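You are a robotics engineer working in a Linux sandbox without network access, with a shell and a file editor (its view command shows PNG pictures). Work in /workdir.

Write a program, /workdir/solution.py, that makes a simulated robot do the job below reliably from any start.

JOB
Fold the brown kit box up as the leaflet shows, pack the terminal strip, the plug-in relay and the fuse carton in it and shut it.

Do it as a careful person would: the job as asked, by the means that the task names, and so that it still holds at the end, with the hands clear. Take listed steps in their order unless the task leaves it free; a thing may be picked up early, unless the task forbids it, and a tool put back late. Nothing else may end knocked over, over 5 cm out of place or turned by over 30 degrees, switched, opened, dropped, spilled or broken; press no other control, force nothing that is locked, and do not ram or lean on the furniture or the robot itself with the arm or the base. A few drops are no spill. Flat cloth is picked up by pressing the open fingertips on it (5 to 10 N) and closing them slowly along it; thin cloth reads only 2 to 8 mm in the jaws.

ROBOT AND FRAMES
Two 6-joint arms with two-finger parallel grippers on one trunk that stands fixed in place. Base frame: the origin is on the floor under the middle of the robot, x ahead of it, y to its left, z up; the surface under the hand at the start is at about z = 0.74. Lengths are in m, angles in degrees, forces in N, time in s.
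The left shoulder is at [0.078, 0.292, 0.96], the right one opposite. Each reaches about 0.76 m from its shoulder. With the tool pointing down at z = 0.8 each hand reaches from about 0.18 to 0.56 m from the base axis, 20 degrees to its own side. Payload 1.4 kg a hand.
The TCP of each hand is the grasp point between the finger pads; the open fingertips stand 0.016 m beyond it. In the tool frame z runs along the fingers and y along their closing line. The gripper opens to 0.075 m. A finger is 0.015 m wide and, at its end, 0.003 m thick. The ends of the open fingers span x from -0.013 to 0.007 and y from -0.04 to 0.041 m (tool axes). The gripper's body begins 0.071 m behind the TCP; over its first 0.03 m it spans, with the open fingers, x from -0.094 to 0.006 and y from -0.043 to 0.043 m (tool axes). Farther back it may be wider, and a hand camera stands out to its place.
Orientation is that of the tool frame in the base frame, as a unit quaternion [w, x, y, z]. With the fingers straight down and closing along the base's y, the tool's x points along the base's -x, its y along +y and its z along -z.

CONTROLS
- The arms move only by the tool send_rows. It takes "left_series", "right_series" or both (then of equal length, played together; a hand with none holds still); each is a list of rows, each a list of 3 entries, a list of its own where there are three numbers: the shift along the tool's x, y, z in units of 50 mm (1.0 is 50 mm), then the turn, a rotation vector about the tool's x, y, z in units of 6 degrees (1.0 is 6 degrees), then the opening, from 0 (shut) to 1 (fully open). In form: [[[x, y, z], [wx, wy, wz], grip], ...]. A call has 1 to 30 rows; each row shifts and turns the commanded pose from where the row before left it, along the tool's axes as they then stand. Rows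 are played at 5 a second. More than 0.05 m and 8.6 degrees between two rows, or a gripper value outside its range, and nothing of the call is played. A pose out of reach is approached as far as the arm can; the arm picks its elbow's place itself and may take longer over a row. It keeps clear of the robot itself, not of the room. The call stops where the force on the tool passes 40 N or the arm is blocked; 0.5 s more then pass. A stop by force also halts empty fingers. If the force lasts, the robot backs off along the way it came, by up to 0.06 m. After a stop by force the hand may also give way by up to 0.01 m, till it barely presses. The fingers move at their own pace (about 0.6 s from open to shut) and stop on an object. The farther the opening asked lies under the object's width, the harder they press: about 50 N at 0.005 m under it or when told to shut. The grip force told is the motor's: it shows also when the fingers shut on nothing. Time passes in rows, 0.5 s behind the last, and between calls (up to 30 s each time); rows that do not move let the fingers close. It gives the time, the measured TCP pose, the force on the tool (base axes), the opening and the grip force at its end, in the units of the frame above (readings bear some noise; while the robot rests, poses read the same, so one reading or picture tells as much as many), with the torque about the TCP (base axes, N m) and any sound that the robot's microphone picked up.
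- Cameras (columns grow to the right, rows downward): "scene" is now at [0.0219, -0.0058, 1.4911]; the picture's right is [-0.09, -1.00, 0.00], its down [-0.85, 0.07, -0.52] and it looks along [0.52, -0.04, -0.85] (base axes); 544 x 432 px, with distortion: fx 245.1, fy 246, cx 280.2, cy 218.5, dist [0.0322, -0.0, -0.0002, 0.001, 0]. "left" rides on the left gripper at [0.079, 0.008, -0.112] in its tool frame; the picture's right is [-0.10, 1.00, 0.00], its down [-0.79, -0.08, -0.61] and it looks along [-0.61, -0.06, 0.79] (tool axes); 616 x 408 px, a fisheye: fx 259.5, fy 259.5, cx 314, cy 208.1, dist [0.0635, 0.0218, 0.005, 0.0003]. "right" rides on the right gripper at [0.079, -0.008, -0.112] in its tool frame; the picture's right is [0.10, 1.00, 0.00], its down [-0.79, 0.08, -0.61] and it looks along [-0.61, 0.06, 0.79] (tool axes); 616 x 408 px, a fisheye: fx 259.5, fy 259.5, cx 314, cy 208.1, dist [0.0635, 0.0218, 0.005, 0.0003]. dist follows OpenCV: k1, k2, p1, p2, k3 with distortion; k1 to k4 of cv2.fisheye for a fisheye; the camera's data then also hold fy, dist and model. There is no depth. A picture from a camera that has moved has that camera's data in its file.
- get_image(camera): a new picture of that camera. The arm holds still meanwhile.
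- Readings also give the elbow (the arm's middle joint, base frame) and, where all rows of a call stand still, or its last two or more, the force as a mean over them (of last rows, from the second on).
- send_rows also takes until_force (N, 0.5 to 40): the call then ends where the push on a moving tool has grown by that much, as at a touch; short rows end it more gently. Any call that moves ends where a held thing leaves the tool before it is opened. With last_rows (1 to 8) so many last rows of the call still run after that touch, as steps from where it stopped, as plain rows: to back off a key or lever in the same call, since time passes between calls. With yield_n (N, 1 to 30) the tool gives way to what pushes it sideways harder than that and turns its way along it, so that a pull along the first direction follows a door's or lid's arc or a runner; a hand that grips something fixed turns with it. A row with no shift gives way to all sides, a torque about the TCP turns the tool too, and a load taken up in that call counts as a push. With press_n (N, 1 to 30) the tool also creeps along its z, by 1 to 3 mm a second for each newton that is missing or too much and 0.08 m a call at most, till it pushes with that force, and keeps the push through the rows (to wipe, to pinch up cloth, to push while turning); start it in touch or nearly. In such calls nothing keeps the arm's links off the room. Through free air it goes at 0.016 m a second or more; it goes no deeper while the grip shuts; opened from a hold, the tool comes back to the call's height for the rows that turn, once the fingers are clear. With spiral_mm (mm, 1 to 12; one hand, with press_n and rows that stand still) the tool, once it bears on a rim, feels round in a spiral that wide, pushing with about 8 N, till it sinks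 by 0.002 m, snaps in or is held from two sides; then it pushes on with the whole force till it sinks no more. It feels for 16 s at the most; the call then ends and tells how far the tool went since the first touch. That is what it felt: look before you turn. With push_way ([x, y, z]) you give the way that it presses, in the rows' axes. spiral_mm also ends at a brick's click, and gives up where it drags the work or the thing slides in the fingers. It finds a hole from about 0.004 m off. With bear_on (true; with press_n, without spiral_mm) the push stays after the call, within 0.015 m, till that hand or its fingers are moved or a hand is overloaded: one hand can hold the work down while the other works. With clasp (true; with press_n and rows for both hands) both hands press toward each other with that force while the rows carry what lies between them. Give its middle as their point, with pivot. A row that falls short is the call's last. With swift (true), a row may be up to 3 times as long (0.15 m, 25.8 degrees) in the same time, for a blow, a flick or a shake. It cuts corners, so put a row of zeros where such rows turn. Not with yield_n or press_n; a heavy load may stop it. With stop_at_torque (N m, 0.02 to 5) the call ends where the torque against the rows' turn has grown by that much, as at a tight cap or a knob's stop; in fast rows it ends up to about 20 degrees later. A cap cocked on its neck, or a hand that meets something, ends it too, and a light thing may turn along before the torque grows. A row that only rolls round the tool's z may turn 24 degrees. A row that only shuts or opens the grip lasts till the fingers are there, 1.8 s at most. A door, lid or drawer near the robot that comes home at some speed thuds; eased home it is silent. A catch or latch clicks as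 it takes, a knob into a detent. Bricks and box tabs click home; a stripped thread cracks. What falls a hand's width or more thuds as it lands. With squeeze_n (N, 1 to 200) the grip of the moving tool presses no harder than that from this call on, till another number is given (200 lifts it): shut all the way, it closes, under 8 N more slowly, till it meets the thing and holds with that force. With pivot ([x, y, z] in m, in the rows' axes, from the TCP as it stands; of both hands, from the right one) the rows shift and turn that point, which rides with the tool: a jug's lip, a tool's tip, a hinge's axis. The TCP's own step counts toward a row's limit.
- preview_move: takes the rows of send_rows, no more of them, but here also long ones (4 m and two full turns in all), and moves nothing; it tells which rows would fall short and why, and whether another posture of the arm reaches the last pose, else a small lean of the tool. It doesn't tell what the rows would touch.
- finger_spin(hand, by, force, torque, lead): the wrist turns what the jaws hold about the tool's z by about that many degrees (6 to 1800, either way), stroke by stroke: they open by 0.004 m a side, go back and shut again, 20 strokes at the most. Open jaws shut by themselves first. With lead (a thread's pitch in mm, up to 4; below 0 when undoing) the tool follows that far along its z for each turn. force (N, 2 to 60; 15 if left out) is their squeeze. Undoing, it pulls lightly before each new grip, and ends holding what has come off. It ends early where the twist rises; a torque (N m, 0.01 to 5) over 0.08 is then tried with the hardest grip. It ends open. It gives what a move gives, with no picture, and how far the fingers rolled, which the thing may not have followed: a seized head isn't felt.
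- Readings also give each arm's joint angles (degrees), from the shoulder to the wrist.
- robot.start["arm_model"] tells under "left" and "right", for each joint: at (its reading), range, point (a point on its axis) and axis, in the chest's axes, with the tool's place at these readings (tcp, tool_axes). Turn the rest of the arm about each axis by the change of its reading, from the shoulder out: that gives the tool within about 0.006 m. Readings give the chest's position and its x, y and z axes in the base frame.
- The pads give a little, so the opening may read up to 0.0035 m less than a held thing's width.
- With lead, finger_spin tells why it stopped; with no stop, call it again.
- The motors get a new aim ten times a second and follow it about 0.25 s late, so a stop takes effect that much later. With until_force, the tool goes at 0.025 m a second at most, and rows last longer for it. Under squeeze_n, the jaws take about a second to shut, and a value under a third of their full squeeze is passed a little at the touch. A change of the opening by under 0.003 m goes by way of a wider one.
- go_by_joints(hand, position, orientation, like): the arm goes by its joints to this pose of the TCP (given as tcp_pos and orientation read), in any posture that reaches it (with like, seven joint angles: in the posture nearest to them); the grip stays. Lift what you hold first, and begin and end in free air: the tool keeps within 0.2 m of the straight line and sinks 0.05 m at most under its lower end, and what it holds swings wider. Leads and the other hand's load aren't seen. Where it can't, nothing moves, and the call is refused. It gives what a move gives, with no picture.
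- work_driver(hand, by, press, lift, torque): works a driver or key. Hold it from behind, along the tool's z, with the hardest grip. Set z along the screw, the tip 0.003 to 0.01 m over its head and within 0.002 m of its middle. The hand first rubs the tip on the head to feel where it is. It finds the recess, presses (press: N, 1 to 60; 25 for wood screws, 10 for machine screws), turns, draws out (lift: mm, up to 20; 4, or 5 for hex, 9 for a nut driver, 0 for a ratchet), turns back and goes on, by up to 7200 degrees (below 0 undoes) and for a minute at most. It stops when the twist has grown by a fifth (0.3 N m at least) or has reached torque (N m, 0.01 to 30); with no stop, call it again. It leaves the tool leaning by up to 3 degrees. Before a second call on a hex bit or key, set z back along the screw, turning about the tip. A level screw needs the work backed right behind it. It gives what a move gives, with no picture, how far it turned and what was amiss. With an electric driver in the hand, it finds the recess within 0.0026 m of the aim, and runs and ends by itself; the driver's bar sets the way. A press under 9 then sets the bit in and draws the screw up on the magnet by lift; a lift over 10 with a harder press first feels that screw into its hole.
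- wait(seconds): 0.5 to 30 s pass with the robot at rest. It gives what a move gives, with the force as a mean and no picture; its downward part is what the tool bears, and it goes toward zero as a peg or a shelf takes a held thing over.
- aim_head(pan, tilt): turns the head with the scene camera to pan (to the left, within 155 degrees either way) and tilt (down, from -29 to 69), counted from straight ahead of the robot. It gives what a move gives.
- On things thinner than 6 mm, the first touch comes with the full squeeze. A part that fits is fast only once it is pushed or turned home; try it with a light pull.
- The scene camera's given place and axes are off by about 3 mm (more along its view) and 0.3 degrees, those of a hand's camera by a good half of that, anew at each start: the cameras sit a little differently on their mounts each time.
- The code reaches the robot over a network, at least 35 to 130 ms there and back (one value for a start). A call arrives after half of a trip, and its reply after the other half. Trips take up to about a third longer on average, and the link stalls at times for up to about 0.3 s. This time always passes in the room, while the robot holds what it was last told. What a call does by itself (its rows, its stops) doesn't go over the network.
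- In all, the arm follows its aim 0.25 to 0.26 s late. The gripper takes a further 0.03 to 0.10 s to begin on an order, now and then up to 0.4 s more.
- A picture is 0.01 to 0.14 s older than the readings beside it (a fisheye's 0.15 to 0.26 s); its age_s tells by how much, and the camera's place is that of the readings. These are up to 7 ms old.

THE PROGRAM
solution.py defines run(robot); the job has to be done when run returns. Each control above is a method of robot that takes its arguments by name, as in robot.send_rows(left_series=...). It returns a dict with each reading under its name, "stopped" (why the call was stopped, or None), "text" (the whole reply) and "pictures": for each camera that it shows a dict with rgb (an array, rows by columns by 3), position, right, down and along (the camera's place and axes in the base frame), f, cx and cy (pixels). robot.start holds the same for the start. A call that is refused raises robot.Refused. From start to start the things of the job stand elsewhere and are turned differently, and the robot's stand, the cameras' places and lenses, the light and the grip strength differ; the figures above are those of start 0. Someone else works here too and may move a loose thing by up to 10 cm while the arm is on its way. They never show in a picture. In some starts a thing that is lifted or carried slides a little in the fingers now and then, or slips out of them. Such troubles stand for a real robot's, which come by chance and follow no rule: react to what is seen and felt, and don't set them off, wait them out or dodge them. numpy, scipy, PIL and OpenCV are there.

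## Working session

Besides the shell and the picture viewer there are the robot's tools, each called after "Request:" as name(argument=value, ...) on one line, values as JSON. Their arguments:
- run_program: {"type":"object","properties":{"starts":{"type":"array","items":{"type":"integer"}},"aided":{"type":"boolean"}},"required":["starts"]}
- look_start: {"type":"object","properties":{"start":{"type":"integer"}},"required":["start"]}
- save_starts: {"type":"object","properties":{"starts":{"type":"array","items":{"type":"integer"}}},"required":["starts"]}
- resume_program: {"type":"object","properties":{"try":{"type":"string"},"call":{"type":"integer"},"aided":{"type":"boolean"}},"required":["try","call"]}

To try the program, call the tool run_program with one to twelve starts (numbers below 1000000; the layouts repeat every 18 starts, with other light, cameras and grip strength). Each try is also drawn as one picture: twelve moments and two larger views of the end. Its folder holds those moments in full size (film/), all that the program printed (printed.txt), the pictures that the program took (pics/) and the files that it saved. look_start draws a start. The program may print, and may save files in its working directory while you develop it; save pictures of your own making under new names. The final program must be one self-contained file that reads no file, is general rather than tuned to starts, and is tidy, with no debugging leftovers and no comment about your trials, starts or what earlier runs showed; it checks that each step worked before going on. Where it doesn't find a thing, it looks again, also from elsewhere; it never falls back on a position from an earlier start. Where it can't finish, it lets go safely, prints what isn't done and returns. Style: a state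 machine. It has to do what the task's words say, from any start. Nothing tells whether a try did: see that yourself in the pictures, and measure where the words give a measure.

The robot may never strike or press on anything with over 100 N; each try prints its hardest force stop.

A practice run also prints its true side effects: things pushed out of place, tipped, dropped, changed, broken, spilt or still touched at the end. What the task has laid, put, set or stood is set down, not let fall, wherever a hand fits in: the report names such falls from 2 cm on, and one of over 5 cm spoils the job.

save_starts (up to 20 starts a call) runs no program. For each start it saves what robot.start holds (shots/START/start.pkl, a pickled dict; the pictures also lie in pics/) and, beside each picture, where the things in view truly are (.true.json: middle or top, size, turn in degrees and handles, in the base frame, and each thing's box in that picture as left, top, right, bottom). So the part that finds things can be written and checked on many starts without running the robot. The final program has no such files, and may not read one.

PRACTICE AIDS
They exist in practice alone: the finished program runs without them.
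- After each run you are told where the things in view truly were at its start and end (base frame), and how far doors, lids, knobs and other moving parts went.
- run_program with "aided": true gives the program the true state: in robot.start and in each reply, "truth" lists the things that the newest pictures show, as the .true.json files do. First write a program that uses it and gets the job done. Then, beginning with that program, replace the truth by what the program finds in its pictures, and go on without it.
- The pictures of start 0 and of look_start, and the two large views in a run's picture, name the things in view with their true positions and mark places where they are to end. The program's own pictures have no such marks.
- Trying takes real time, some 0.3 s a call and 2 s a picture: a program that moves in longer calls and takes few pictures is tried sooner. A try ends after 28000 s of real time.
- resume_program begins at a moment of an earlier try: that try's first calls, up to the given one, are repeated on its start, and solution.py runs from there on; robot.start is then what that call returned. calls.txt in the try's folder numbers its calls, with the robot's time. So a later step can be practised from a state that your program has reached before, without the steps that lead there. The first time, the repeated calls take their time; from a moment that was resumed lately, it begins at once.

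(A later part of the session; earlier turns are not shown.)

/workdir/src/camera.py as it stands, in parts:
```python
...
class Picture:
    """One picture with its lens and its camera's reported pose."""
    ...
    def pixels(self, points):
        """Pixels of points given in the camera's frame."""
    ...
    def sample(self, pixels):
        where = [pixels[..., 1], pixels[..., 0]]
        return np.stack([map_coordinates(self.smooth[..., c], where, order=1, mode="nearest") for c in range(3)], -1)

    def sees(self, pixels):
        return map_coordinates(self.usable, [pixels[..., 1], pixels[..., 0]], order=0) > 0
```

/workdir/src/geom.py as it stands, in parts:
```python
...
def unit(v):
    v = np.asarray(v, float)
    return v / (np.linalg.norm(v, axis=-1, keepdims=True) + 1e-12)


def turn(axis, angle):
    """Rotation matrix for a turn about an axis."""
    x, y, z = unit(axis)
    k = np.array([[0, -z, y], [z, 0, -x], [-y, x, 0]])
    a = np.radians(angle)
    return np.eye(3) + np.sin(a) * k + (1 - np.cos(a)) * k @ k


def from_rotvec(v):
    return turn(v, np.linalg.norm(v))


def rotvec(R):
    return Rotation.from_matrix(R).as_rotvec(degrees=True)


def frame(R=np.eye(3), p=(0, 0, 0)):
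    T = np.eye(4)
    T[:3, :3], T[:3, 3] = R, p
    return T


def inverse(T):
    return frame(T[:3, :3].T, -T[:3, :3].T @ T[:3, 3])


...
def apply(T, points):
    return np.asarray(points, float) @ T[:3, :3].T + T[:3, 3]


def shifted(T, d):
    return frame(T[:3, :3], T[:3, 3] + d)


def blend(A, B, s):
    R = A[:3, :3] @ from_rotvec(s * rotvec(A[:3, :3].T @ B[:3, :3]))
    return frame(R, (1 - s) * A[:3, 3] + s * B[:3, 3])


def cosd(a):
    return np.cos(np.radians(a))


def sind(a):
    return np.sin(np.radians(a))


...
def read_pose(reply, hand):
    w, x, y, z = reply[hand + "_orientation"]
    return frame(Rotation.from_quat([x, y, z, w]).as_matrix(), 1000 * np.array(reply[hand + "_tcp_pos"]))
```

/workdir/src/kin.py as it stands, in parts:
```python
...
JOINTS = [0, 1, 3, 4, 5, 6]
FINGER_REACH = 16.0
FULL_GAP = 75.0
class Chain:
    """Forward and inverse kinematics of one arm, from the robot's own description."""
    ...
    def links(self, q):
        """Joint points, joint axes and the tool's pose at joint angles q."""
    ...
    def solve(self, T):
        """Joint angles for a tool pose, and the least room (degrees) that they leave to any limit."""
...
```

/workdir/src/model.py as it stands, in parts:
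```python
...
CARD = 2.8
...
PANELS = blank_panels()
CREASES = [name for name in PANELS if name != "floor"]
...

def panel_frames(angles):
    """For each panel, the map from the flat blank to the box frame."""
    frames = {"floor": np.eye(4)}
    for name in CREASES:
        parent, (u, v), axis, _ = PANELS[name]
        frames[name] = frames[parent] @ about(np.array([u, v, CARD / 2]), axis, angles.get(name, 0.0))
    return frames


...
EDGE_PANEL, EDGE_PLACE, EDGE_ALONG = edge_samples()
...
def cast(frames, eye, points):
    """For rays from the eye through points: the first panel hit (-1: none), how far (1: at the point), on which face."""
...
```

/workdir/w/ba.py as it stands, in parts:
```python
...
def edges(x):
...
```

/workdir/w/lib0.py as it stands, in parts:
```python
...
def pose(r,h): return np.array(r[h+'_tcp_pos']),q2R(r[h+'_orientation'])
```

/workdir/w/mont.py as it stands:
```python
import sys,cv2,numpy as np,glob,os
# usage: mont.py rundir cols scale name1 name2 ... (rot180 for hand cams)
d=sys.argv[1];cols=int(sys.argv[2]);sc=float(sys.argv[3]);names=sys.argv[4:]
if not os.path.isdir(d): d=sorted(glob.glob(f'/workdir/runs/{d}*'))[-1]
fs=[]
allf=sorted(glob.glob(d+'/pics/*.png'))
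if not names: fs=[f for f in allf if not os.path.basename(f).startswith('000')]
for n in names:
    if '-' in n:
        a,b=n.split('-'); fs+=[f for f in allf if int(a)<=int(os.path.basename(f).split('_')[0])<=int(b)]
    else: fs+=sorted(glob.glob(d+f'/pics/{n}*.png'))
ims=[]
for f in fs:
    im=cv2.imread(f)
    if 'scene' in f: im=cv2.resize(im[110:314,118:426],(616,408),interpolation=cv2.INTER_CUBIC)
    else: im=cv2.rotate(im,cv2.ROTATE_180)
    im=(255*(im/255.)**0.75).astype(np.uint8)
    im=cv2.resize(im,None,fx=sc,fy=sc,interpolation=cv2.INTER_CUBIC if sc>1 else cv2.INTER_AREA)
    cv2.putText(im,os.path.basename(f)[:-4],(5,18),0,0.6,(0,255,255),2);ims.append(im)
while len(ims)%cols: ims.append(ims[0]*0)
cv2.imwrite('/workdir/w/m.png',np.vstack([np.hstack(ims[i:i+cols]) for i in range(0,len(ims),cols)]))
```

View /workdir/w/m.png

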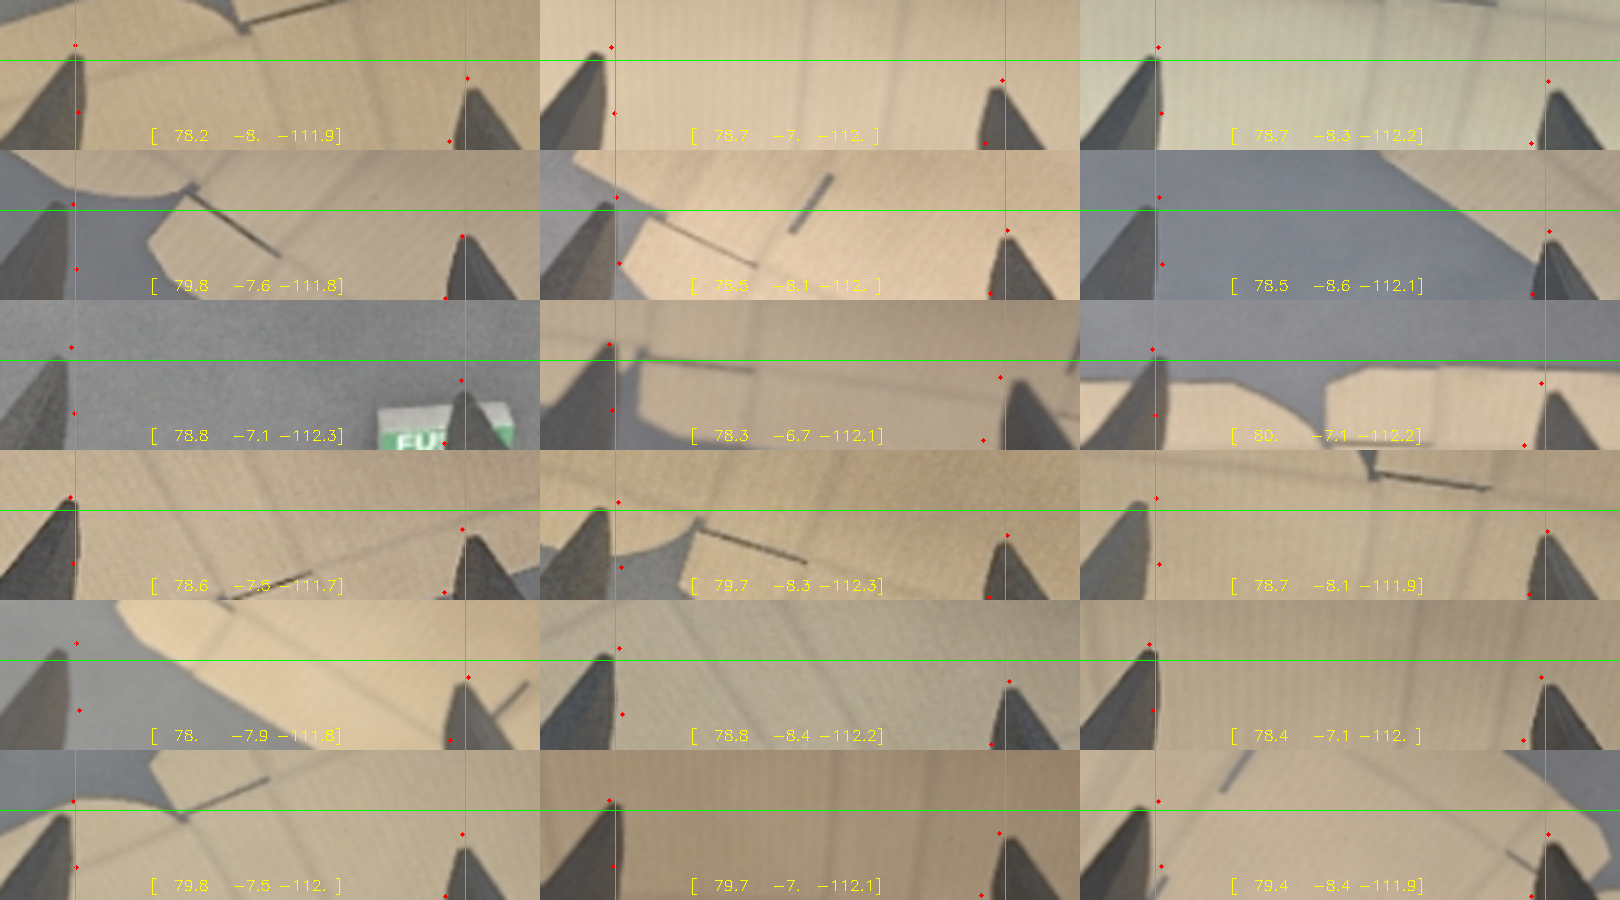

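```bash
cd /workdir; cat > src/track0.py <<'E'
# ---------------------------------------------------------------- edge tracking

def finger_points(gap, sign):
    """Corners of one finger in the tool frame."""
    rings = [(16, -8, 6, 3), (-20, -30, 6, 11), (-55, -58, 8, 24), (-72, -62, 8, 24)]
    return np.array([(x, sign * (gap / 2 + y), z) for z, x0, x1, t in rings for x in (x0, x1) for y in (0, t)], float)


def box_points(x, y, z):
    return np.array([(a, b, c) for a in x for b in y for c in z], float)


def hand_parts(gap):
    """Convex parts of a hand in the tool frame."""
    return [finger_points(gap, 1), finger_points(gap, -1), box_points((-94, 6), (-48, 48), (-101, -66)),
            box_points((-80, -8), (-36, 36), (-200, -101))]


def blot(picture, eye, parts, margin):
    """Mark the pixels covered by convex parts as unusable."""
    for part in parts:
        a, b = np.triu_indices(len(part), 1)
        points = apply(inverse(eye), np.concatenate([part[a] + s * (part[b] - part[a]) for s in (0, 0.33, 0.67, 1)]))
        points = points[points[:, 2] > 0.2 * np.linalg.norm(points, axis=1)]
        if len(points) > 2:
            hull = cv2.convexHull(np.round(picture.pixels(points)).astype(np.int32))
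            cv2.fillConvexPoly(picture.usable, hull, 0)
            cv2.polylines(picture.usable, [hull], True, 0, 2 * margin)


def visible_edges(picture, eye, angles):
    """The model's edge points that a camera at `eye` (box frame) should see."""
    frames = panel_frames(angles)
    F = np.array([frames[name] for name in PANELS])[EDGE_PANEL]
    R, normal = F[:, :3, :3], F[:, :3, 2]
    low = np.einsum("nij,nj->ni", R, EDGE_PLACE) + F[:, :3, 3]
    along = np.einsum("nij,nj->ni", R, EDGE_ALONG)
    outward = np.cross(along, normal)
    ray = unit(low - eye[:3, 3])
    facing = -np.sign(np.sum(ray * normal, 1))
    lit_rim = (np.sum(ray * outward, 1) < 0) & (outward[:, 2] > 0.3)
    height = CARD * ((facing > 0) ^ lit_rim)
    points = low + height[:, None] * normal
    across = unit(np.cross(along, ray))
    across *= np.sign(np.sum(across * outward, 1))[:, None]
    pixel = np.linalg.norm(points - eye[:3, 3], axis=1, keepdims=True) / picture.focal[0]
    own, own_depth, own_face = cast(frames, eye[:3, 3], points - 1.5 * pixel * across)
    other, other_depth, other_face = cast(frames, eye[:3, 3], points + 1.5 * pixel * across)
    far, _, _ = cast(frames, eye[:3, 3], points + 3.0 * pixel * across)
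    clear = (own == EDGE_PANEL) & (abs(np.sum(ray * normal, 1)) > 0.1)
    outline = clear & (other < 0) & (far < 0)
    normals = np.array([frames[name][:3, 2] for name in PANELS])
    shade = abs(normals[other][:, 2] * other_face - normal[:, 2] * facing)
    inner = clear & (other >= 0) & (other == far) & (shade > 0.4) & (other_depth > 0.97)
    k = np.flatnonzero(outline | inner)
    return dict(k=k, points=points[k], along=along[k], across=across[k], outline=outline[k], frames=frames,
                darker=np.sign(normal[k, 2] * facing[k] - normals[other[k]][:, 2] * other_face[k]))


def find_edges(picture, eye, edges, reach):
    """Search across each model edge for the picture's edge: pixel normals, offsets and strengths."""
    back = inverse(eye)
    at = picture.pixels(apply(back, edges["points"]))
    t = unit(picture.pixels(apply(back, edges["points"] + edges["along"])) - at)
    n = np.c_[t[:, 1], -t[:, 0]]
    n *= np.sign(np.sum(n * (picture.pixels(apply(back, edges["points"] + edges["across"])) - at), 1))[:, None]
    s = np.arange(-reach - 1.5, reach + 1.6, 0.5)
    line = at[:, None] + s[None, :, None] * n[:, None]
    colour = picture.sample(line)
    red, brown = colour[..., 0], colour[..., 0] - colour[..., 2]
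    value = np.where(edges["outline"][:, None], 0.4 * red + brown, edges["darker"][:, None] * red)
    drop = value[:, :-4] - value[:, 4:]
    seen = picture.sees(line)
    drop[~(seen[:, :-4] & seen[:, 4:])] = 0
    s = s[2:-2]
    best = 1 + np.argmax((drop * np.exp(-0.5 * (s / reach) ** 2))[:, 1:-1], 1)
    rows = np.arange(len(best))
    a, b, c = drop[rows, best - 1], drop[rows, best], drop[rows, best + 1]
    offset = s[best] + 0.5 * np.clip(0.5 * (a - c) / np.minimum(a - 2 * b + c, -1e-6), -1, 1)
    return n, offset, b, picture.sees(at)


E
cat > w/cal1.py <<'E'
import sys,pickle,glob,json,time
exec(''.join(open(f'src/{n}.py').read() for n in ['geom','kin','model','camera','track0']))
np.set_printoptions(suppress=True,linewidth=200,precision=1)
def fit6(p,eye,angles):
    d=np.zeros(6);pr=np.diag(1/np.array([3.,3,3,8,8,8])**2)
    tcp=apply(eye,[0,0,150])
    for reach in [24,16,12,8,5,3,3]:
        E=frame(from_rotvec(d[:3]),tcp-from_rotvec(d[:3])@tcp+d[3:])@eye
        e=visible_edges(p,E,angles);n,off,st,see=find_edges(p,E,e,reach);ok=see&(st>8)
        P=e['points'][ok];n=n[ok];off=off[ok];b=inverse(E);u0=p.pixels(apply(b,P))
        G=np.stack([np.sum((p.pixels(apply(b,P+0.1*a))-u0)*n,1)/.1 for a in np.eye(3)],1)
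        J=-np.c_[np.radians(np.cross(P-tcp,G)),G]
        dd=np.zeros(6)
        for it in range(6):
            r=off-J@dd;w=1/(1+(r/(reach/4))**2)/(reach/3)**2/4
            dd=np.linalg.solve(J.T@(J*w[:,None])+pr,J.T@(w*off)-pr@d)
        d+=dd
    E=frame(from_rotvec(d[:3]),tcp-from_rotvec(d[:3])@tcp+d[3:])@eye
    return E,np.mean(abs(r)<1),len(r),np.median(abs(r))
if __name__=='__main__':
  start,log=pickle.load(open(glob.glob(f'runs/{sys.argv[1]}*/log.pkl')[0],'rb'))
  x,y,a=json.load(open('w/poses.json'))[int(sys.argv[2])%18];B=frame(turn(Z,a),[x*1000,y*1000,740])
  res=[]
  for h,r,x in log:
    p=Picture(x['pictures'][h])
    if h=='scene':
        E,a,b,c=fit6(p,inverse(B)@p.pose,{});print(h,(B@E)[:3,3]-p.pose[:3,3],a,b,c);continue
    M=read_pose(r,h);C=inverse(M)@p.pose;blot(p,C,hand_parts(75),5)
    t0=time.time();E,a,b,c=fit6(p,inverse(B)@p.pose,{})
    T=B@E@inverse(C);ch=Chain(start,h);q=np.array(r[h+'_joint angles'])[JOINTS];q1,_=ch.solve(M);q2,_=ch.solve(T)
    print(h,T[:3,3]-M[:3,3],rotvec(T[:3,:3]@M[:3,:3].T),f'{a:.2f} {b} {c:.2f}',q,'dq',q2-q1,round(time.time()-t0,2),abs(q-q1).max().round(1))
    res.append((h,q,M,T,a))
  pickle.dump(res,open(f'w/cal_{sys.argv[1]}.pkl','wb'))
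E
python3 w/cal1.py 004 1
```

```text
scene [ 3.6 -0.1 -7.7] 1.0 287 0.08043139472859957
left [0.5 6.  1.5] [ 2.2  0.6 -1.6] 1.00 209 0.07 [ 25.   31.6 105.   36.8  92.1  -4.4] dq [ 0.   0.6 -1.2  2.   1.6 -1.7] 0.36 0.0
left [0.8 6.7 1.6] [ 2.5  0.5 -1.5] 1.00 210 0.08 [ 25.   31.6 105.   36.8  92.3  -4.4] dq [ 0.   0.6 -1.2  2.   1.8 -1.6] 0.34 0.1
left [4.1 7.1 0.2] [ 2.7  0.2 -1.6] 0.99 167 0.14 [ 34.3  61.2  47.5  69.7  90.1 -10.2] dq [-0.1  2.6 -4.7  3.8  2.1 -1.7] 0.35 0.2
left [1.8 5.7 1. ] [ 2.6  0.3 -2. ] 1.00 203 0.08 [30.3 35.6 98.9 47.  89.9  2.6] dq [ 0.3  1.  -1.5  2.   2.1 -1.6] 0.36 0.1
left [ 5.8  9.8 -1.8] [ 3.4 -0.6 -1.2] 0.99 125 0.06 [ 53.   27.9 105.9  31.2  93.9 -52.2] dq [-0.5  1.  -0.9  2.   2.  -2.3] 0.35 0.1
left [1.9 1.6 1.7] [ 2.4 -0.  -1.8] 1.00 142 0.06 [ 30.7  46.8  73.2  58.5  90.3 -75.7] dq [ 0.5  1.1 -1.9  2.   2.1 -1.4] 0.33 0.1
left [3.1 4.4 1.9] [ 2.7  0.4 -1.8] 1.00 143 0.06 [ 30.5  46.8  73.1  58.5  90.3 -75.7] dq [ 0.1  1.5 -2.7  2.9  2.1 -1.7] 0.32 0.2
left [ 4.9 10.3 -4.9] [ 3.1 -0.5 -1.1] 0.99 137 0.06 [ 41.1  38.4  91.3  33.3  70.  -54.6] dq [-0.4  1.3 -1.6  2.8  2.2 -2.4] 0.32 0.1
left [6.  9.5 0.4] [ 3.4 -0.5 -1.3] 0.99 131 0.07 [ 54.2  23.  117.8  29.1 102.  -36.1] dq [-0.6  0.9 -0.8  1.7  2.1 -2.3] 0.31 0.1
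left [ 2.6  8.4 -2.1] [ 3.  -0.4 -1.5] 0.99 147 0.07 [ 38.7  40.5  80.9  46.3  77.2 -35.9] dq [-0.1  1.1 -1.5  2.5  2.2 -2.1] 0.32 0.0
left [4.7 3.4 2. ] [ 2.2  0.4 -1.9] 0.98 126 0.08 [ 38.   25.3 110.5  45.2  88.7 -43.8] dq [-0.   1.4 -2.2  2.4  1.5 -1.8] 0.32 0.1
left [3.7 6.2 1.3] [ 2.6  0.1 -1.9] 0.98 119 0.06 [ 37.9  25.3 110.6  45.2  88.8 -43.8] dq [-0.   1.  -1.3  2.   2.1 -1.9] 0.31 0.1
left [ 3.6 11.  -7. ] [ 3.4 -0.7 -0.6] 1.00 167 0.09 [ 47.7  21.  120.4   1.9  87.6  17.6] dq [-0.5  0.8 -0.4  1.8  1.7 -2.5] 0.31 0.1
left [ 2.6  7.3 -2.9] [ 2.8 -0.7 -2. ] 0.99 186 0.18 [47.4 52.9 61.8 64.2 90.3 37.8] dq [ 0.2  1.3 -1.7  2.   2.4 -1.8] 0.32 0.1
left [ 0.5  6.  -3.8] [ 2.6 -0.1 -1.3] 0.99 198 0.10 [ 23.9  22.4 118.2  25.4  60.4  -8.4] dq [ 0.2  0.8 -1.2  2.2  2.1 -1.8] 0.32 0.1
left [2.3 7.6 0.4] [ 2.7  0.6 -0.7] 1.00 144 0.05 [ 40.6  42.3  83.7  40.6 100.  -58.9] dq [-0.4  1.  -1.6  2.5  1.4 -1.5] 0.32 0.2
left [3.8 7.9 0.3] [ 3.1  0.3 -1.2] 1.00 145 0.05 [ 40.6  42.3  83.6  40.6 100.  -58.8] dq [-0.3  1.2 -1.8  2.5  1.8 -2. ] 0.31 0.1
left [-0.7  3.5 -0.4] [ 2.3  0.6 -1.9] 0.99 137 0.07 [17.3 46.2 77.  54.6 82.6 16.4] dq [ 0.5  1.1 -2.   2.3  2.  -1.4] 0.32 0.0
left [-1.5  9.4 -3.5] [ 2.5 -0.2 -1.6] 0.99 146 0.07 [35.2 75.2 15.4 85.2 88.2 23.8] dq [ 0.  -4.   8.8 -3.6  2.1 -1.7] 0.33 1.6
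left [ 2.9  8.4 -1.1] [ 2.9  0.1 -1.6] 1.00 168 0.16 [40.5 60.  52.7 65.  93.5 12.4] dq [-0.1  1.8 -2.8  2.9  2.1 -1.7] 0.33 0.3
right [ 1.6 -7.4 -3.9] [-1.7  0.8  0.1] 1.00 151 0.07 [ 59.1  50.1  68.2  52.1 103.3  27.3] dq [-0.6  0.9 -0.7  1.5  0.1 -0.7] 0.32 0.1
right [ 1.9 -7.3 -4.3] [-1.8  0.8  0.1] 1.00 151 0.08 [ 59.2  50.1  68.2  52.1 103.4  27.3] dq [-0.5  1.  -0.8  1.6  0.2 -0.7] 0.32 0.1
right [-1.1 -7.7 -3. ] [-1.3  0.8  0.3] 0.99 148 0.09 [44.8 74.3 19.8 76.8 88.7 36.9] dq [-0.4  0.   0.7  0.9  0.3 -0.8] 0.31 0.3
right [-2.7 -7.4 -3. ] [-1.3  0.9  0.3] 1.00 143 0.07 [44.5 75.9 17.2 78.4 88.3 33.6] dq [-0.3 -3.   6.8 -2.2  0.2 -0.6] 0.31 3.4
right [-2.7 -4.9 -2.2] [-1.3  1.2  0.3] 1.00 119 0.07 [36.8 40.2 91.3 28.2 88.7  5.5] dq [-0.2  0.5 -0.7  1.9  0.1 -0.6] 0.22 0.1
right [-2.7 -9.8 -9.6] [-2.2  1.7  0.1] 0.99 128 0.08 [45.9 71.1 25.4 74.1 90.8 20.2] dq [-0.4  2.1 -2.   2.6  0.2 -0.5] 0.19 0.8
right [ 0.1 -7.1 -2.3] [-1.4  0.9  0.1] 0.99 124 0.08 [46.  71.3 24.9 74.6 90.8 20.2] dq [-0.4  2.  -3.5  3.1  0.3 -0.5] 0.23 0.2
right [ 0.9 -8.5 -0.8] [-1.4  1.   0. ] 1.00 119 0.08 [46.6 38.5 94.1 41.2 83.1 -2.6] dq [-0.8  0.5 -0.5  1.9  0.2 -0.8] 0.25 0.1
right [ -0.1 -11.1  -3.8] [-1.6  1.3  0.1] 1.00 116 0.06 [ 51.1  77.   15.3  79.7  95.  -30.6] dq [-0.7 -3.2  7.5 -2.3 -0.1 -0.9] 0.22 1.5
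right [-1.7 -9.8 -3.8] [-1.6  1.2  0.4] 1.00 118 0.07 [ 50.9  77.1  15.1  79.8  94.9 -28.1] dq [-0.5 -3.5  8.  -2.6 -0.  -0.9] 0.17 1.3
right [-1.4 -9.2 -4.7] [-1.6  1.2  0.5] 0.99 123 0.07 [ 50.8  75.3  18.1  78.   94.9 -26.4] dq [-0.5 -1.9  5.  -1.2  0.  -0.9] 0.25 1.0
right [-1.6 -9.3 -3.2] [-1.6  1.1  0.5] 1.00 120 0.05 [ 50.9  75.3  17.9  78.3  94.9 -26.4] dq [-0.4 -1.9  4.6 -0.9  0.  -0.9] 0.3 0.4
right [-1.4 -8.  -3.1] [-1.2  1.3  0.4] 1.00 150 0.07 [ 35.5  56.8  63.   41.4  68.9 -31.4] dq [-0.6  0.7 -1.   2.4 -0.  -1.1] 0.25 0.2
right [ 3.1 -9.6 -1.4] [-1.6  1.2  0.1] 1.00 101 0.08 [ 55.8  49.4  73.4  56.6  89.7 -50.6] dq [-1.   0.7 -0.7  2.  -0.1 -1.1] 0.28 0.1
right [ -0.6 -10.3  -3.7] [-1.7  0.9  0.4] 0.99 103 0.08 [ 51.2  73.4  20.6  76.   84.3 -50.7] dq [-0.5 -1.1  3.   0.1  0.2 -1. ] 0.24 0.1
right [  0.6 -11.4  -4.6] [-1.7  1.1  0.3] 0.99 115 0.07 [ 54.6  75.4  18.9  74.1  90.  -20.4] dq [-0.7 -2.2  5.4 -1.2 -0.  -1. ] 0.26 2.1
right [  0.6 -11.5  -4.6] [-1.7  1.   0.2] 0.99 115 0.08 [ 54.6  75.3  18.9  74.1  90.  -20.4] dq [-0.7 -2.4  5.8 -1.5 -0.  -1. ] 0.18 1.9
right [-0.7 -5.2 -2.2] [-1.5  0.8  0.3] 1.00 116 0.10 [43.2 51.1 74.9 42.  78.3 34.2] dq [-0.2  0.8 -1.2  2.1  0.4 -0.6] 0.25 0.1
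right [-1.3 -5.3 -1.5] [-1.1  0.9  0.3] 0.99 128 0.07 [41.4 74.4 23.2 78.4 86.3 30.3] dq [-0.3  2.8 -5.3  3.9  0.2 -0.6] 0.16 0.2
right [-3.2 -5.8 -4.1] [-1.3  1.3  0.5] 1.00 111 0.07 [ 37.   45.5  79.3  28.3  86.9 -16.8] dq [-0.3  0.5 -0.4  1.8 -0.  -0.8] 0.24 0.1
```

```bash
cd /workdir; cat > src/world.py <<'E'
# ---------------------------------------------------------------- what is known of the box, the arms and the cameras

TABLE_Z = 740.0
HANDS = ("left", "right")
BOX, HEAD = slice(0, 3), slice(3, 9)
OFFSET = {"left": slice(9, 15), "right": slice(15, 21)}
PLAY = {"left": slice(21, 27), "right": slice(27, 33)}
MOUNT = {"left": slice(33, 36), "right": slice(36, 39)}
CREASE = {name: 39 + i for i, name in enumerate(CREASES)}
PLAY_SPREAD = np.array([0.25, 0.2, 0.3, 0.35, 0.3, 0.3])


class World:
    """A Kalman filter over the box's place, its crease angles and the errors of the arms and cameras."""

    def __init__(self, start):
        self.chains = {hand: Chain(start, hand) for hand in HANDS}
        self.mounts = {hand: inverse(read_pose(start, hand)) @ Picture(start["pictures"][hand]).pose for hand in HANDS}
        self.x = np.zeros(39 + len(CREASES))
        spread = np.full(len(self.x), 0.05)
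        spread[HEAD] = [0.3, 0.3, 0.3, 4, 4, 5]
        for hand in HANDS:
            spread[OFFSET[hand]] = [0.8, 1.0, 1.5, 2.5, 2.5, 2.5]
            spread[PLAY[hand]] = PLAY_SPREAD
            spread[MOUNT[hand]] = [1.0, 1.0, 0.5]
        self.cov = np.diag(spread ** 2)

    def reset(self, index, value, spread):
        self.x[index] = value
        self.cov[index, :] = self.cov[:, index] = 0
        k = np.arange(len(self.x))[index]
        self.cov[k, k] = np.square(spread)

    def loosen(self, shift, yaw):
        """Allow for the box having moved."""
        self.cov[BOX, BOX] += np.diag(np.square([shift, shift, yaw]))

    def expect(self, name, angle, spread=0.05):
        self.reset(CREASE[name], angle, spread)

    def angles(self, x=None):
        return {name: (self.x if x is None else x)[i] for name, i in CREASE.items()}

    def box(self, x=None):
        a, b, yaw = (self.x if x is None else x)[BOX]
        return frame(turn(Z, yaw), (a, b, TABLE_Z))

    def error(self, hand, q, x=None):
        """The rigid map from the pose that is read at joint angles q to the true pose."""
        x = self.x if x is None else x
        chain = self.chains[hand]
        return chain.links(q + x[OFFSET[hand]] + x[PLAY[hand]])[2] @ inverse(chain.links(q)[2])

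    def tool(self, hand, reply, x=None):
        return self.error(hand, np.array(reply[hand + "_joint angles"])[JOINTS], x) @ read_pose(reply, hand)

    def reading_for(self, hand, pose):
        """The pose that is read when the tool truly has this one."""
        reading = pose
        for _ in range(2):
            reading = inverse(self.error(hand, self.chains[hand].solve(reading)[0])) @ pose
        return reading

    def eye(self, camera, picture, reply, x=None):
        """A camera's true pose in the base frame."""
        x = self.x if x is None else x
        if camera == "scene":
            return picture.pose @ frame(from_rotvec(x[HEAD][:3]), x[HEAD][3:])
        q = np.array(reply[camera + "_joint angles"])[JOINTS]
        return self.error(camera, q, x) @ shifted(picture.pose, read_pose(reply, camera)[:3, :3] @ x[MOUNT[camera]])

    def hide_arms(self, camera, picture, reply):
        eye = self.eye(camera, picture, reply)
        for hand in HANDS:
            parts = hand_parts(1000 * reply[hand + "_finger_gap"])
            if hand == camera:
                blot(picture, self.mounts[hand], parts, 4)
                continue
            tool = self.tool(hand, reply)
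            joints = self.chains[hand].links(np.array(reply[hand + "_joint angles"])[JOINTS])[0]
            cube = box_points(*[(-38, 38)] * 3)
            parts = [apply(tool, part) for part in parts + CAMERA_PARTS]
            parts += [np.vstack([a + cube, b + cube]) for a, b in zip(joints[1:4], joints[2:5])]
            blot(picture, eye, parts, 3)

    def track(self, camera, picture, reply, reaches=(12, 8, 5, 3, 3)):
        """Fit the state to a picture's edges. Gives the share of the model's edges that it found, and their number."""
        if camera != "scene":
            self.reset(PLAY[camera], 0, PLAY_SPREAD)
        self.hide_arms(camera, picture, reply)
        own = [HEAD] if camera == "scene" else [OFFSET[camera], PLAY[camera], MOUNT[camera]]
        rigid = np.concatenate([np.arange(len(self.x))[s] for s in [BOX] + own])
        prior = np.linalg.inv(self.cov)
        x = self.x.copy()
        for reach in reaches:
            eye = inverse(self.box(x)) @ self.eye(camera, picture, reply, x)
            edges = visible_edges(picture, eye, self.angles(x))
            normals, offsets, strengths, seen = find_edges(picture, eye, edges, reach)
            k = seen & (strengths > 6)
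            points, offsets, panel = edges["points"][k], offsets[k], EDGE_PANEL[edges["k"][k]]
            local = apply(inverse(eye), points)
            slope = np.stack([np.sum((picture.pixels(local + 0.1 * a) - picture.pixels(local)) * normals[k], 1) * 10 for a in np.eye(3)], 1)
            J = np.zeros((len(points), len(x)))
            for i in rigid:
                y = x.copy()
                y[i] += 0.01
                moved = apply(inverse(self.eye(camera, picture, reply, y)) @ self.box(y), points)
                J[:, i] = np.sum((moved - local) * slope, 1) * 100
            for name, i in CREASE.items():
                parent, (u, v), axis, _ = PANELS[name]
                F = edges["frames"][parent]
                motion = np.radians(np.cross(F[:3, :3] @ axis, points - apply(F, [u, v, CARD / 2]))) @ eye[:3, :3]
                J[:, i] = np.sum(motion * slope, 1) * CARRIES[name][panel]
            step = np.zeros(len(x))
            for _ in range(6):
                misses = offsets - J @ step
                weights = 1 / (1 + (4 * misses / reach) ** 2) / (0.5 * reach) ** 2
                information = J.T @ (J * weights[:, None]) + prior
                step = np.linalg.solve(information, J.T @ (weights * offsets) + prior @ (self.x - x))
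            x += step
        self.x, self.cov = x, np.linalg.inv(information)
        return np.sum(abs(misses) < 1.2) / max(seen.sum(), 1), int(seen.sum())


E
python3 - <<'E'
s=open('/workdir/src/model.py').read()
s=s.replace('''def panel_frames(angles):''','''def carries(crease, name):
    return name is not None and (name == crease or carries(crease, PANELS[name][0]))


CARRIES = {crease: np.array([carries(crease, name) for name in PANELS]) for crease in CREASES}


def panel_frames(angles):''')
open('/workdir/src/model.py','w').write(s)
s=open('/workdir/src/track0.py').read()
s=s.replace('''def blot(''','''CAMERA_PARTS = [box_points((64, 100), (-24, 24), (-135, -100)), box_points((-10, 90), (-14, 14), (-165, -125))]


def blot(''')
open('/workdir/src/track0.py','w').write(s)
E
cat > src/rig.py <<'E'
# ---------------------------------------------------------------- moving the arms

class Rig:
    """The robot, driven in true poses of the base frame."""

    def __init__(self, robot):
        self.robot, self.reply = robot, robot.start
        self.world = World(robot.start)
        self.command = {hand: read_pose(robot.start, hand) for hand in HANDS}
        self.aim = {hand: read_pose(robot.start, hand) for hand in HANDS}
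        self.bias = {hand: np.zeros(6) for hand in HANDS}
        self.gap = {hand: FULL_GAP for hand in HANDS}

    def tool(self, hand):
        return self.world.tool(hand, self.reply)

    def by_joints(self, hand, pose):
        reading = self.world.reading_for(hand, pose)
        x, y, z, w = Rotation.from_matrix(reading[:3, :3]).as_quat()
        self.reply = self.robot.go_by_joints(hand=hand, position=(reading[:3, 3] / 1000).tolist(), orientation=[w, x, y, z])
        self.command[hand], self.aim[hand], self.bias[hand] = reading, pose, np.zeros(6)

    def play(self, paths, rest=0, **options):
        """Send each hand along its (pose, gap) list, one entry a row."""
        series = {}
        count = max(len(path) for path in paths.values()) + rest
        for hand, path in paths.items():
            rows = series[hand + "_series"] = []
            for pose, gap in path + [path[-1]] * (count - len(path)):
                bias = self.bias[hand]
                reading = self.world.reading_for(hand, pose)
                step = inverse(self.command[hand]) @ frame(from_rotvec(bias[3:]) @ reading[:3, :3], reading[:3, 3] + bias[:3])
                shift, spin = step[:3, 3], rotvec(step[:3, :3])
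                shift, spin = shift / max(1, np.linalg.norm(shift) / 49), spin / max(1, np.linalg.norm(spin) / 8.5)
                rows.append([(shift / 50).tolist(), (spin / 6).tolist(), float(np.clip(gap / FULL_GAP, 0, 1))])
                self.command[hand] = self.command[hand] @ frame(from_rotvec(spin), shift)
            self.aim[hand], self.gap[hand] = path[-1]
        for i in range(0, count, 30):
            self.reply = self.robot.send_rows(**{key: rows[i:i + 30] for key, rows in series.items()}, **options)

    def line(self, hand, poses, gap=None, pace=25.0):
        """Rows from the hand's present aim through poses, at `pace` mm a row."""
        gap = self.gap[hand] if gap is None else gap
        path, last = [], self.aim[hand]
        for pose in poses:
            far = np.linalg.norm(pose[:3, 3] - last[:3, 3]) / pace
            turned = np.linalg.norm(rotvec(last[:3, :3].T @ pose[:3, :3])) / min(7.5, 1.5 + pace / 3)
            count = int(np.ceil(max(far, turned, 0.5)))
            path += [(blend(last, pose, (i + 1) / count), gap) for i in range(count)]
            last = pose
        return path

    def move(self, hand, *poses, gap=None, pace=25.0, rest=0, **options):
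        self.play({hand: self.line(hand, poses, gap, pace)}, rest, **options)

    def miss(self, hand):
        """How far the tool is from its aim: shift and turn."""
        tool, aim = self.tool(hand), self.aim[hand]
        return np.r_[aim[:3, 3] - tool[:3, 3], rotvec(aim[:3, :3] @ tool[:3, :3].T)]

    def settle(self, hand, within=1.5, tries=4):
        """Work off what friction leaves between the tool and its aim."""
        for _ in range(tries):
            miss = self.miss(hand)
            if np.linalg.norm(miss[:3]) < within:
                break
            self.bias[hand] += 0.8 * miss
            self.play({hand: [(self.aim[hand], self.gap[hand])]}, 1)

    def look(self, camera, **options):
        if camera != "scene":
            self.reply = self.robot.wait(seconds=0.5)
        picture = Picture(self.robot.get_image(camera=camera)["pictures"][camera])
        return self.world.track(camera, picture, self.reply, **options)


E
cat > src/dev.py <<'E'
# ---- development helpers (not part of the final program)
import pickle, time
np.set_printoptions(suppress=True, linewidth=200, precision=1)
DOWN = np.diag([-1., 1, -1])
TN = {"front": "front wall", "top": "wall top", "inner": "inner wall", "back": "back wall", "lid": "lid", "flap": "lid flap"}
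for s_, w_ in ((1, "right"), (-1, "left")):
    TN.update({("side", s_): w_ + " side", ("front ear", s_): w_ + " front ear", ("back ear", s_): w_ + " back ear", ("wing", s_): w_ + " lid wing"})
SH = {n: (n if isinstance(n, str) else ''.join(w[0] for w in n[0].split()) + ('+' if n[1] > 0 else '-')) for n in TN}


class Spy:
    def __init__(self, robot):
        self.r, self.start, self.Refused, self.n, self.truth, self.log = robot, robot.start, robot.Refused, 0, robot.start.get("truth"), []

    def __getattr__(self, name):
        def call(**k):
            out = getattr(self.r, name)(**k)
            self.n += 1
            if out.get("truth"): self.truth = out["truth"]
            if out.get("stopped"): print("   !! call", self.n, "stopped", out["stopped"])
            for key in out:
                if "reach" in key or "sound" in key or "heard" in key: print("   !! call", self.n, key, out[key])
            return out
        return call


def true_state(rig):
    T = {t["name"]: t for t in rig.robot.truth or []}
    return T.get("brown kit box"), {n: T["brown kit box " + m]["now"] for n, m in TN.items() if "brown kit box " + m in T}


def tell(rig, label=""):
    b, a = true_state(rig)
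    print(f"#{rig.robot.n} {label} truth", b and (b["centre"], b["yaw"], b["tilt"]), {SH[n]: v for n, v in a.items() if abs(v) > 0.6})


def show(rig, hand, label=""):
    T = inverse(rig.world.box()) @ rig.tool(hand)
    print(f"#{rig.robot.n} {label} {hand} tcp(box)", T[:3, 3], "miss", rig.world.box()[:3, :3].T @ rig.miss(hand)[:3], "F", rig.world.box()[:3, :3].T @ rig.reply[hand + "_force"],
          "gap", round(rig.reply[hand + "_finger_gap"] * 1000, 1), "q", np.round(np.array(rig.reply[hand + "_joint angles"])[JOINTS]).astype(int))


def snap(rig, cam, label=""):
    rig.robot.get_image(camera=cam); tell(rig, label + " " + cam)


def seed_truth(rig):
    b, a = true_state(rig)
    rig.world.reset(BOX, [b["centre"][0] * 1000, b["centre"][1] * 1000, b["yaw"]], [1, 1, 1])
    for n, v in a.items(): rig.world.expect(n, v)


def tip_pose(B, p, R, tip=(0, 0, FINGER_REACH)):
    return B @ frame(R, np.array(p, float) - R @ np.array(tip, float))


E
cat > mk.sh <<'E'
#!/bin/bash
cd /workdir; cat src/geom.py src/kin.py src/model.py src/camera.py src/track0.py src/world.py src/rig.py src/dev.py "$@" > solution.py; python3 -c "import ast;ast.parse(open('solution.py').read())"
E
chmod +x mk.sh; mkdir -p ex
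cat > ex/e1.py <<'E'
def run(robot):
    rig=Rig(Spy(robot)); w=rig.world; seed_truth(rig)
    rig.by_joints('left',frame(DOWN,(300,400,950))); rig.by_joints('right',frame(DOWN,(300,-350,950)))
    print(rig.look('scene'), w.x[BOX])
    B=w.box()
    # box frame: u toward robot, v to the right; in it DOWN has tool x=+u
    D=turn(Z,180)@DOWN
    RL=turn(X,25)@turn(Z,-90)@D
    rig.move('left',tip_pose(B,(0,-20,90),RL)); print(rig.look('left',reaches=(24,16,12,8,5,3,3)),w.x[OFFSET['left']])
    rig.move('left',tip_pose(B,(0,-20,30),RL)); print(rig.look('left'),w.x[OFFSET['left']]); show(rig,'left')
    rig.move('left',tip_pose(B,(0,-20,-25),RL),pace=8); show(rig,'left')
    RR=turn(X,-15)@turn(Z,90)@D
    # lifting finger: the one at +u
    sgn=np.sign((RR@Y)[0]); tip=(-1,sgn*37.5,16)
    rig.move('right',tip_pose(B,(150,120,90),RR,tip)); print(rig.look('right',reaches=(24,16,12,8,5,3,3)),w.x[OFFSET['right']])
    RR=turn(Y,15)@RR
    rig.move('right',tip_pose(B,(150,40,25),RR,tip)); print(rig.look('right'),w.x[OFFSET['right']]); show(rig,'right')
    B=w.box()
    rig.move('right',tip_pose(B,(150,40,-6),RR,tip),pace=5); show(rig,'right','down')
    rig.move('right',tip_pose(B,(128,40,-4),RR,tip),pace=4); show(rig,'right','in'); snap(rig,'right')
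    for a in (10,20,30,45,60,75,90):
        r=48-12*cosd(a)
        rig.move('right',tip_pose(B,(91.4+48*cosd(a)-12*cosd(a),40,48*sind(a)*(1 if a<50 else .8)),RR,tip),pace=3); show(rig,'right',str(a)); snap(rig,'right')
    snap(rig,'scene')
    rig.move('right',tip_pose(B,(160,40,40),RR,tip),pace=8); snap(rig,'right');snap(rig,'left')
E
./mk.sh ex/e1.py
```

```text
(no output)
```

Request:
run_program(starts=[1], aided=true)

```text
start 1: the program ran to its end; ended at 38 s after 37 calls; force stops 0; side effects: kit box is still touched; picture: runs/005_start1/film.png
truly, at the start (base frame, m): brown kit box middle [0.376, 0.073, 0.741], turned -179.0 degrees; terminal strip middle [0.473, 0.29, 0.75], turned 171.0 degrees; brown kit box inside top [0.376, 0.071, 0.743], turned -179.0 degrees; plug-in relay middle [0.428, 0.355, 0.75], turned -50.0 degrees; fuse carton middle [0.4, -0.413, 0.75], turned -79.0 degrees; brown kit box right back ear middle [0.263, -0.035, 0.741], turned to 0.0 degrees (shut 90.0, open 0.0); brown kit box right lid wing middle [0.275, -0.139, 0.741], turned to 0.0 degrees (shut 90.0, open 0.0); brown kit box back wall middle [0.378, -0.033, 0.741], turned to -0.0 degrees (shut 90.0, open 0.0); brown kit box lid middle [0.38, -0.134, 0.741], turned to 0.0 degrees (shut 90.0, open 0.0); brown kit box right side middle [0.26, 0.07, 0.741], turned to 0.0 degrees (shut 90.0, open 0.0); brown kit box lid flap middle [0.382, -0.23, 0.741], turned to 0.0 degrees (shut 90.0, open 0.0); brown kit box left lid wing middle [0.486, -0.134, 0.741], turned to 0.0 degrees (shut 90.0, open 0.0); brown kit box left back ear middle [0.493, -0.03, 0.741], turned to 0.0 degrees (shut 90.0, open 0.0); brown kit box right front ear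 middle [0.258, 0.178, 0.741], turned to -0.0 degrees (shut 90.0, open 0.0); brown kit box left side middle [0.491, 0.075, 0.741], turned to 0.0 degrees (shut 90.0, open 0.0); brown kit box front wall middle [0.373, 0.178, 0.741], turned to -0.0 degrees (shut 90.0, open 0.0)
truly, at the end (base frame, m): brown kit box middle [0.382, 0.067, 0.741], turned -177.0 degrees; terminal strip middle [0.473, 0.29, 0.75], turned 171.0 degrees; brown kit box inside top [0.382, 0.066, 0.743], turned -177.0 degrees; plug-in relay middle [0.428, 0.355, 0.75], turned -50.0 degrees; fuse carton middle [0.4, -0.413, 0.75], turned -79.0 degrees; brown kit box right side middle [0.267, 0.061, 0.742], turned to 0.6 degrees (shut 90.0, open 0.0); brown kit box front wall middle [0.377, 0.173, 0.741], turned to 0.0 degrees (shut 90.0, open 0.0); brown kit box right back ear middle [0.272, -0.044, 0.742], turned to 0.0 degrees (shut 90.0, open 0.0); brown kit box wall top middle [0.375, 0.2, 0.742], turned to -0.0 degrees (shut 90.0, open 0.0); brown kit box left side middle [0.498, 0.073, 0.742], turned to 0.0 degrees (shut 90.0, open 0.0); brown kit box back wall middle [0.388, -0.038, 0.741], turned to 0.0 degrees (shut 90.0, open 0.0); brown kit box inner wall middle [0.374, 0.227, 0.742], turned to -0.0 degrees (shut 90.0, open 0.0); brown kit box left front ear middle [0.492, 0.18, 0.742], turned to 0.0 degrees (shut 90.0, open 0.0); brown kit box right front ear middle [0.261, 0.169, 0.742], turned to 0.0 degrees (shut 90.0, open 0.0); brown kit box left back ear middle [0.503, -0.032, 0.742], turned to 0.0 degrees (shut 90.0, open 0.0); brown kit box right lid wing middle [0.288, -0.147, 0.742], turned to 0.0 degrees (shut 90.0, open 0.0)
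truly, parts that move: brown kit box right back ear turns from 90 (shut) to 0 (open) degrees: 0 at the start, 0 to 0 on the way, 0 at the end; brown kit box right lid wing turns from 90 (shut) to 0 (open) degrees: 0 at the start, 0 to 0 on the way, 0 at the end; brown kit box back wall turns from 90 (shut) to 0 (open) degrees: -0 at the start, -0 to -0 on the way, 0 at the end; brown kit box lid turns from 90 (shut) to 0 (open) degrees: 0 at the start, 0 to 0 on the way, -0 at the end; brown kit box right side turns from 90 (shut) to 0 (open) degrees: 0 at the start, 0 to 0.7 on the way, 0.6 at the end; brown kit box lid flap turns from 90 (shut) to 0 (open) degrees: 0 at the start, 0 to 0 on the way, 0 at the end; brown kit box left lid wing turns from 90 (shut) to 0 (open) degrees: 0 at the start, 0 to 0 on the way, 0 at the end; brown kit box left back ear turns from 90 (shut) to 0 (open) degrees: 0 at the start, 0 to 0 on the way, 0 at the end
t64(1.0), 287) [ 375.9   73.1 -178.6]
(np.float64(1.0), 166) [-0.2  0.4 -0.6  1.7  2.3 -1.6]
(np.float64(0.9861111111111112), 144) [-0.2  0.4 -0.7  1.9  2.3 -1.7]
#9  left tcp(box) [ -4.7 -28.5  50.1] miss [ 4.4  1.7 -5.6] F [-0.2 -0.2 -0.3] gap 75.0 q [ 28  28 115  21  67 -56]
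#10  left tcp(box) [ -3.9 -27.3  18.8] miss [  3.6   0.6 -29.3] F [ 2.9 -6.3 20.2] gap 75.0 q [ 28  33 117  15  66 -56]
(np.float64(1.0), 172) [-0.8  0.1 -0.   1.7  0.2 -1. ]
(np.float64(1.0), 139) [-0.9  0.2  0.1  1.7  0.  -1.2]
#16  right tcp(box) [119.6  50.5  48.5] miss [-2.5 -5.2  0.9] F [0.9 1.8 0.8] gap 75.0 q [ 65  28 118  13  96 -29]
#17 down right tcp(box) [116.1  42.5  28.3] miss [  1.6   2.7 -10. ] F [1.1 1.4 6.8] gap 75.0 q [ 65  31 118   8  96 -29]
#18 in right tcp(box) [111.7  43.9  26.1] miss [-15.9   1.2  -5.7] F [4.5 1.8 6.6] gap 75.0 q [ 63  32 116  10  93 -30]
#19  right truth ([0.376, 0.072, 0.741], -179.0, 0) {}
#20 10 right tcp(box) [106.2  46.   28.7] miss [-11.7  -0.9   4.1] F [ 2.1  2.1 -0.2] gap 75.0 q [ 63  32 115  11  93 -30]
#21  right truth ([0.376, 0.072, 0.741], -179.0, 0) {'s+': 0.7}
#22 20 right tcp(box) [105.7  48.6  30. ] miss [-12.7  -3.5  10.8] F [ 2.8  0.6 -1.5] gap 75.0 q [ 62  32 115  12  93 -31]
#23  right truth ([0.376, 0.072, 0.741], -179.0, 0) {'s+': 0.7}
#24 30 right tcp(box) [104.7  50.9  34.7] miss [-14.5  -5.8  13.7] F [ 2.4  1.2 -2.3] gap 74.8 q [ 62  32 114  14  93 -32]
#25  right truth ([0.376, 0.072, 0.741], -179.0, 0) {}
#26 45 right tcp(box) [103.4  54.7  41.4] miss [-18.8  -9.6  16.9] F [ 3.9  0.7 -3.4] gap 74.8 q [ 62  31 113  18  93 -32]
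#27  right truth ([0.377, 0.071, 0.741], -178.0, 0) {}
#28 60 right tcp(box) [101.4  56.3  43. ] miss [-24.3 -11.2  14.6] F [ 4.7  0.3 -3.2] gap 74.5 q [ 61  31 113  18  92 -33]
#29  right truth ([0.379, 0.069, 0.741], -178.0, 0) {}
#30 75 right tcp(box) [99.8 58.8 45.3] miss [-31.4 -13.7  16.1] F [ 7.1  1.7 -1.9] gap 74.5 q [ 60  31 112  21  91 -34]
#31  right truth ([0.382, 0.067, 0.741], -177.0, 0) {}
#32 90 right tcp(box) [99.7 58.7 45.4] miss [-40.6 -13.6  17.4] F [ 7.1  2.5 -1.8] gap 74.5 q [ 60  31 111  21  91 -34]
#33  right truth ([0.382, 0.067, 0.741], -177.0, 0) {}
#34  scene truth ([0.382, 0.067, 0.741], -177.0, 0) {}
   !! call 35 right hand out of reach, approached as far as the arm can row 9 (row 9: the arm would meet the robot's body; short by 0.008 m and 0.0 degrees)
#36  right truth ([0.382, 0.067, 0.741], -177.0, 0) {}
#37  left truth ([0.382, 0.067, 0.741], -177.0, 0) {}
```

```bash
cd /workdir; cat $(ls -d runs/* | tail -1)/printed.txt
```

```text
(np.float64(1.0), 287) [ 375.9   73.1 -178.6]
(np.float64(1.0), 166) [-0.2  0.4 -0.6  1.7  2.3 -1.6]
(np.float64(0.9861111111111112), 144) [-0.2  0.4 -0.7  1.9  2.3 -1.7]
#9  left tcp(box) [ -4.7 -28.5  50.1] miss [ 4.4  1.7 -5.6] F [-0.2 -0.2 -0.3] gap 75.0 q [ 28  28 115  21  67 -56]
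#10  left tcp(box) [ -3.9 -27.3  18.8] miss [  3.6   0.6 -29.3] F [ 2.9 -6.3 20.2] gap 75.0 q [ 28  33 117  15  66 -56]
(np.float64(1.0), 172) [-0.8  0.1 -0.   1.7  0.2 -1. ]
(np.float64(1.0), 139) [-0.9  0.2  0.1  1.7  0.  -1.2]
#16  right tcp(box) [119.6  50.5  48.5] miss [-2.5 -5.2  0.9] F [0.9 1.8 0.8] gap 75.0 q [ 65  28 118  13  96 -29]
#17 down right tcp(box) [116.1  42.5  28.3] miss [  1.6   2.7 -10. ] F [1.1 1.4 6.8] gap 75.0 q [ 65  31 118   8  96 -29]
#18 in right tcp(box) [111.7  43.9  26.1] miss [-15.9   1.2  -5.7] F [4.5 1.8 6.6] gap 75.0 q [ 63  32 116  10  93 -30]
#19  right truth ([0.376, 0.072, 0.741], -179.0, 0) {}
#20 10 right tcp(box) [106.2  46.   28.7] miss [-11.7  -0.9   4.1] F [ 2.1  2.1 -0.2] gap 75.0 q [ 63  32 115  11  93 -30]
#21  right truth ([0.376, 0.072, 0.741], -179.0, 0) {'s+': 0.7}
#22 20 right tcp(box) [105.7  48.6  30. ] miss [-12.7  -3.5  10.8] F [ 2.8  0.6 -1.5] gap 75.0 q [ 62  32 115  12  93 -31]
#23  right truth ([0.376, 0.072, 0.741], -179.0, 0) {'s+': 0.7}
#24 30 right tcp(box) [104.7  50.9  34.7] miss [-14.5  -5.8  13.7] F [ 2.4  1.2 -2.3] gap 74.8 q [ 62  32 114  14  93 -32]
#25  right truth ([0.376, 0.072, 0.741], -179.0, 0) {}
#26 45 right tcp(box) [103.4  54.7  41.4] miss [-18.8  -9.6  16.9] F [ 3.9  0.7 -3.4] gap 74.8 q [ 62  31 113  18  93 -32]
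#27  right truth ([0.377, 0.071, 0.741], -178.0, 0) {}
#28 60 right tcp(box) [101.4  56.3  43. ] miss [-24.3 -11.2  14.6] F [ 4.7  0.3 -3.2] gap 74.5 q [ 61  31 113  18  92 -33]
#29  right truth ([0.379, 0.069, 0.741], -178.0, 0) {}
#30 75 right tcp(box) [99.8 58.8 45.3] miss [-31.4 -13.7  16.1] F [ 7.1  1.7 -1.9] gap 74.5 q [ 60  31 112  21  91 -34]
#31  right truth ([0.382, 0.067, 0.741], -177.0, 0) {}
#32 90 right tcp(box) [99.7 58.7 45.4] miss [-40.6 -13.6  17.4] F [ 7.1  2.5 -1.8] gap 74.5 q [ 60  31 111  21  91 -34]
#33  right truth ([0.382, 0.067, 0.741], -177.0, 0) {}
#34  scene truth ([0.382, 0.067, 0.741], -177.0, 0) {}
   !! call 35 right hand out of reach, approached as far as the arm can row 9 (row 9: the arm would meet the robot's body; short by 0.008 m and 0.0 degrees)
#36  right truth ([0.382, 0.067, 0.741], -177.0, 0) {}
#37  left truth ([0.382, 0.067, 0.741], -177.0, 0) {}
```

```bash
cd /workdir; ls runs/005*/pics | grep png | tr '\n' ' '; python3 w/mont.py 005 3 0.9 015-022 030-034
```

```text
000_left.png 000_right.png 000_scene.png 003_scene.png 006_left.png 010_left.png 015_right.png 018_right.png 022_right.png 024_right.png 026_right.png 029_right.png 031_right.png 033_right.png 035_right.png 038_right.png 039_scene.png 041_right.png 042_left.png 
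```

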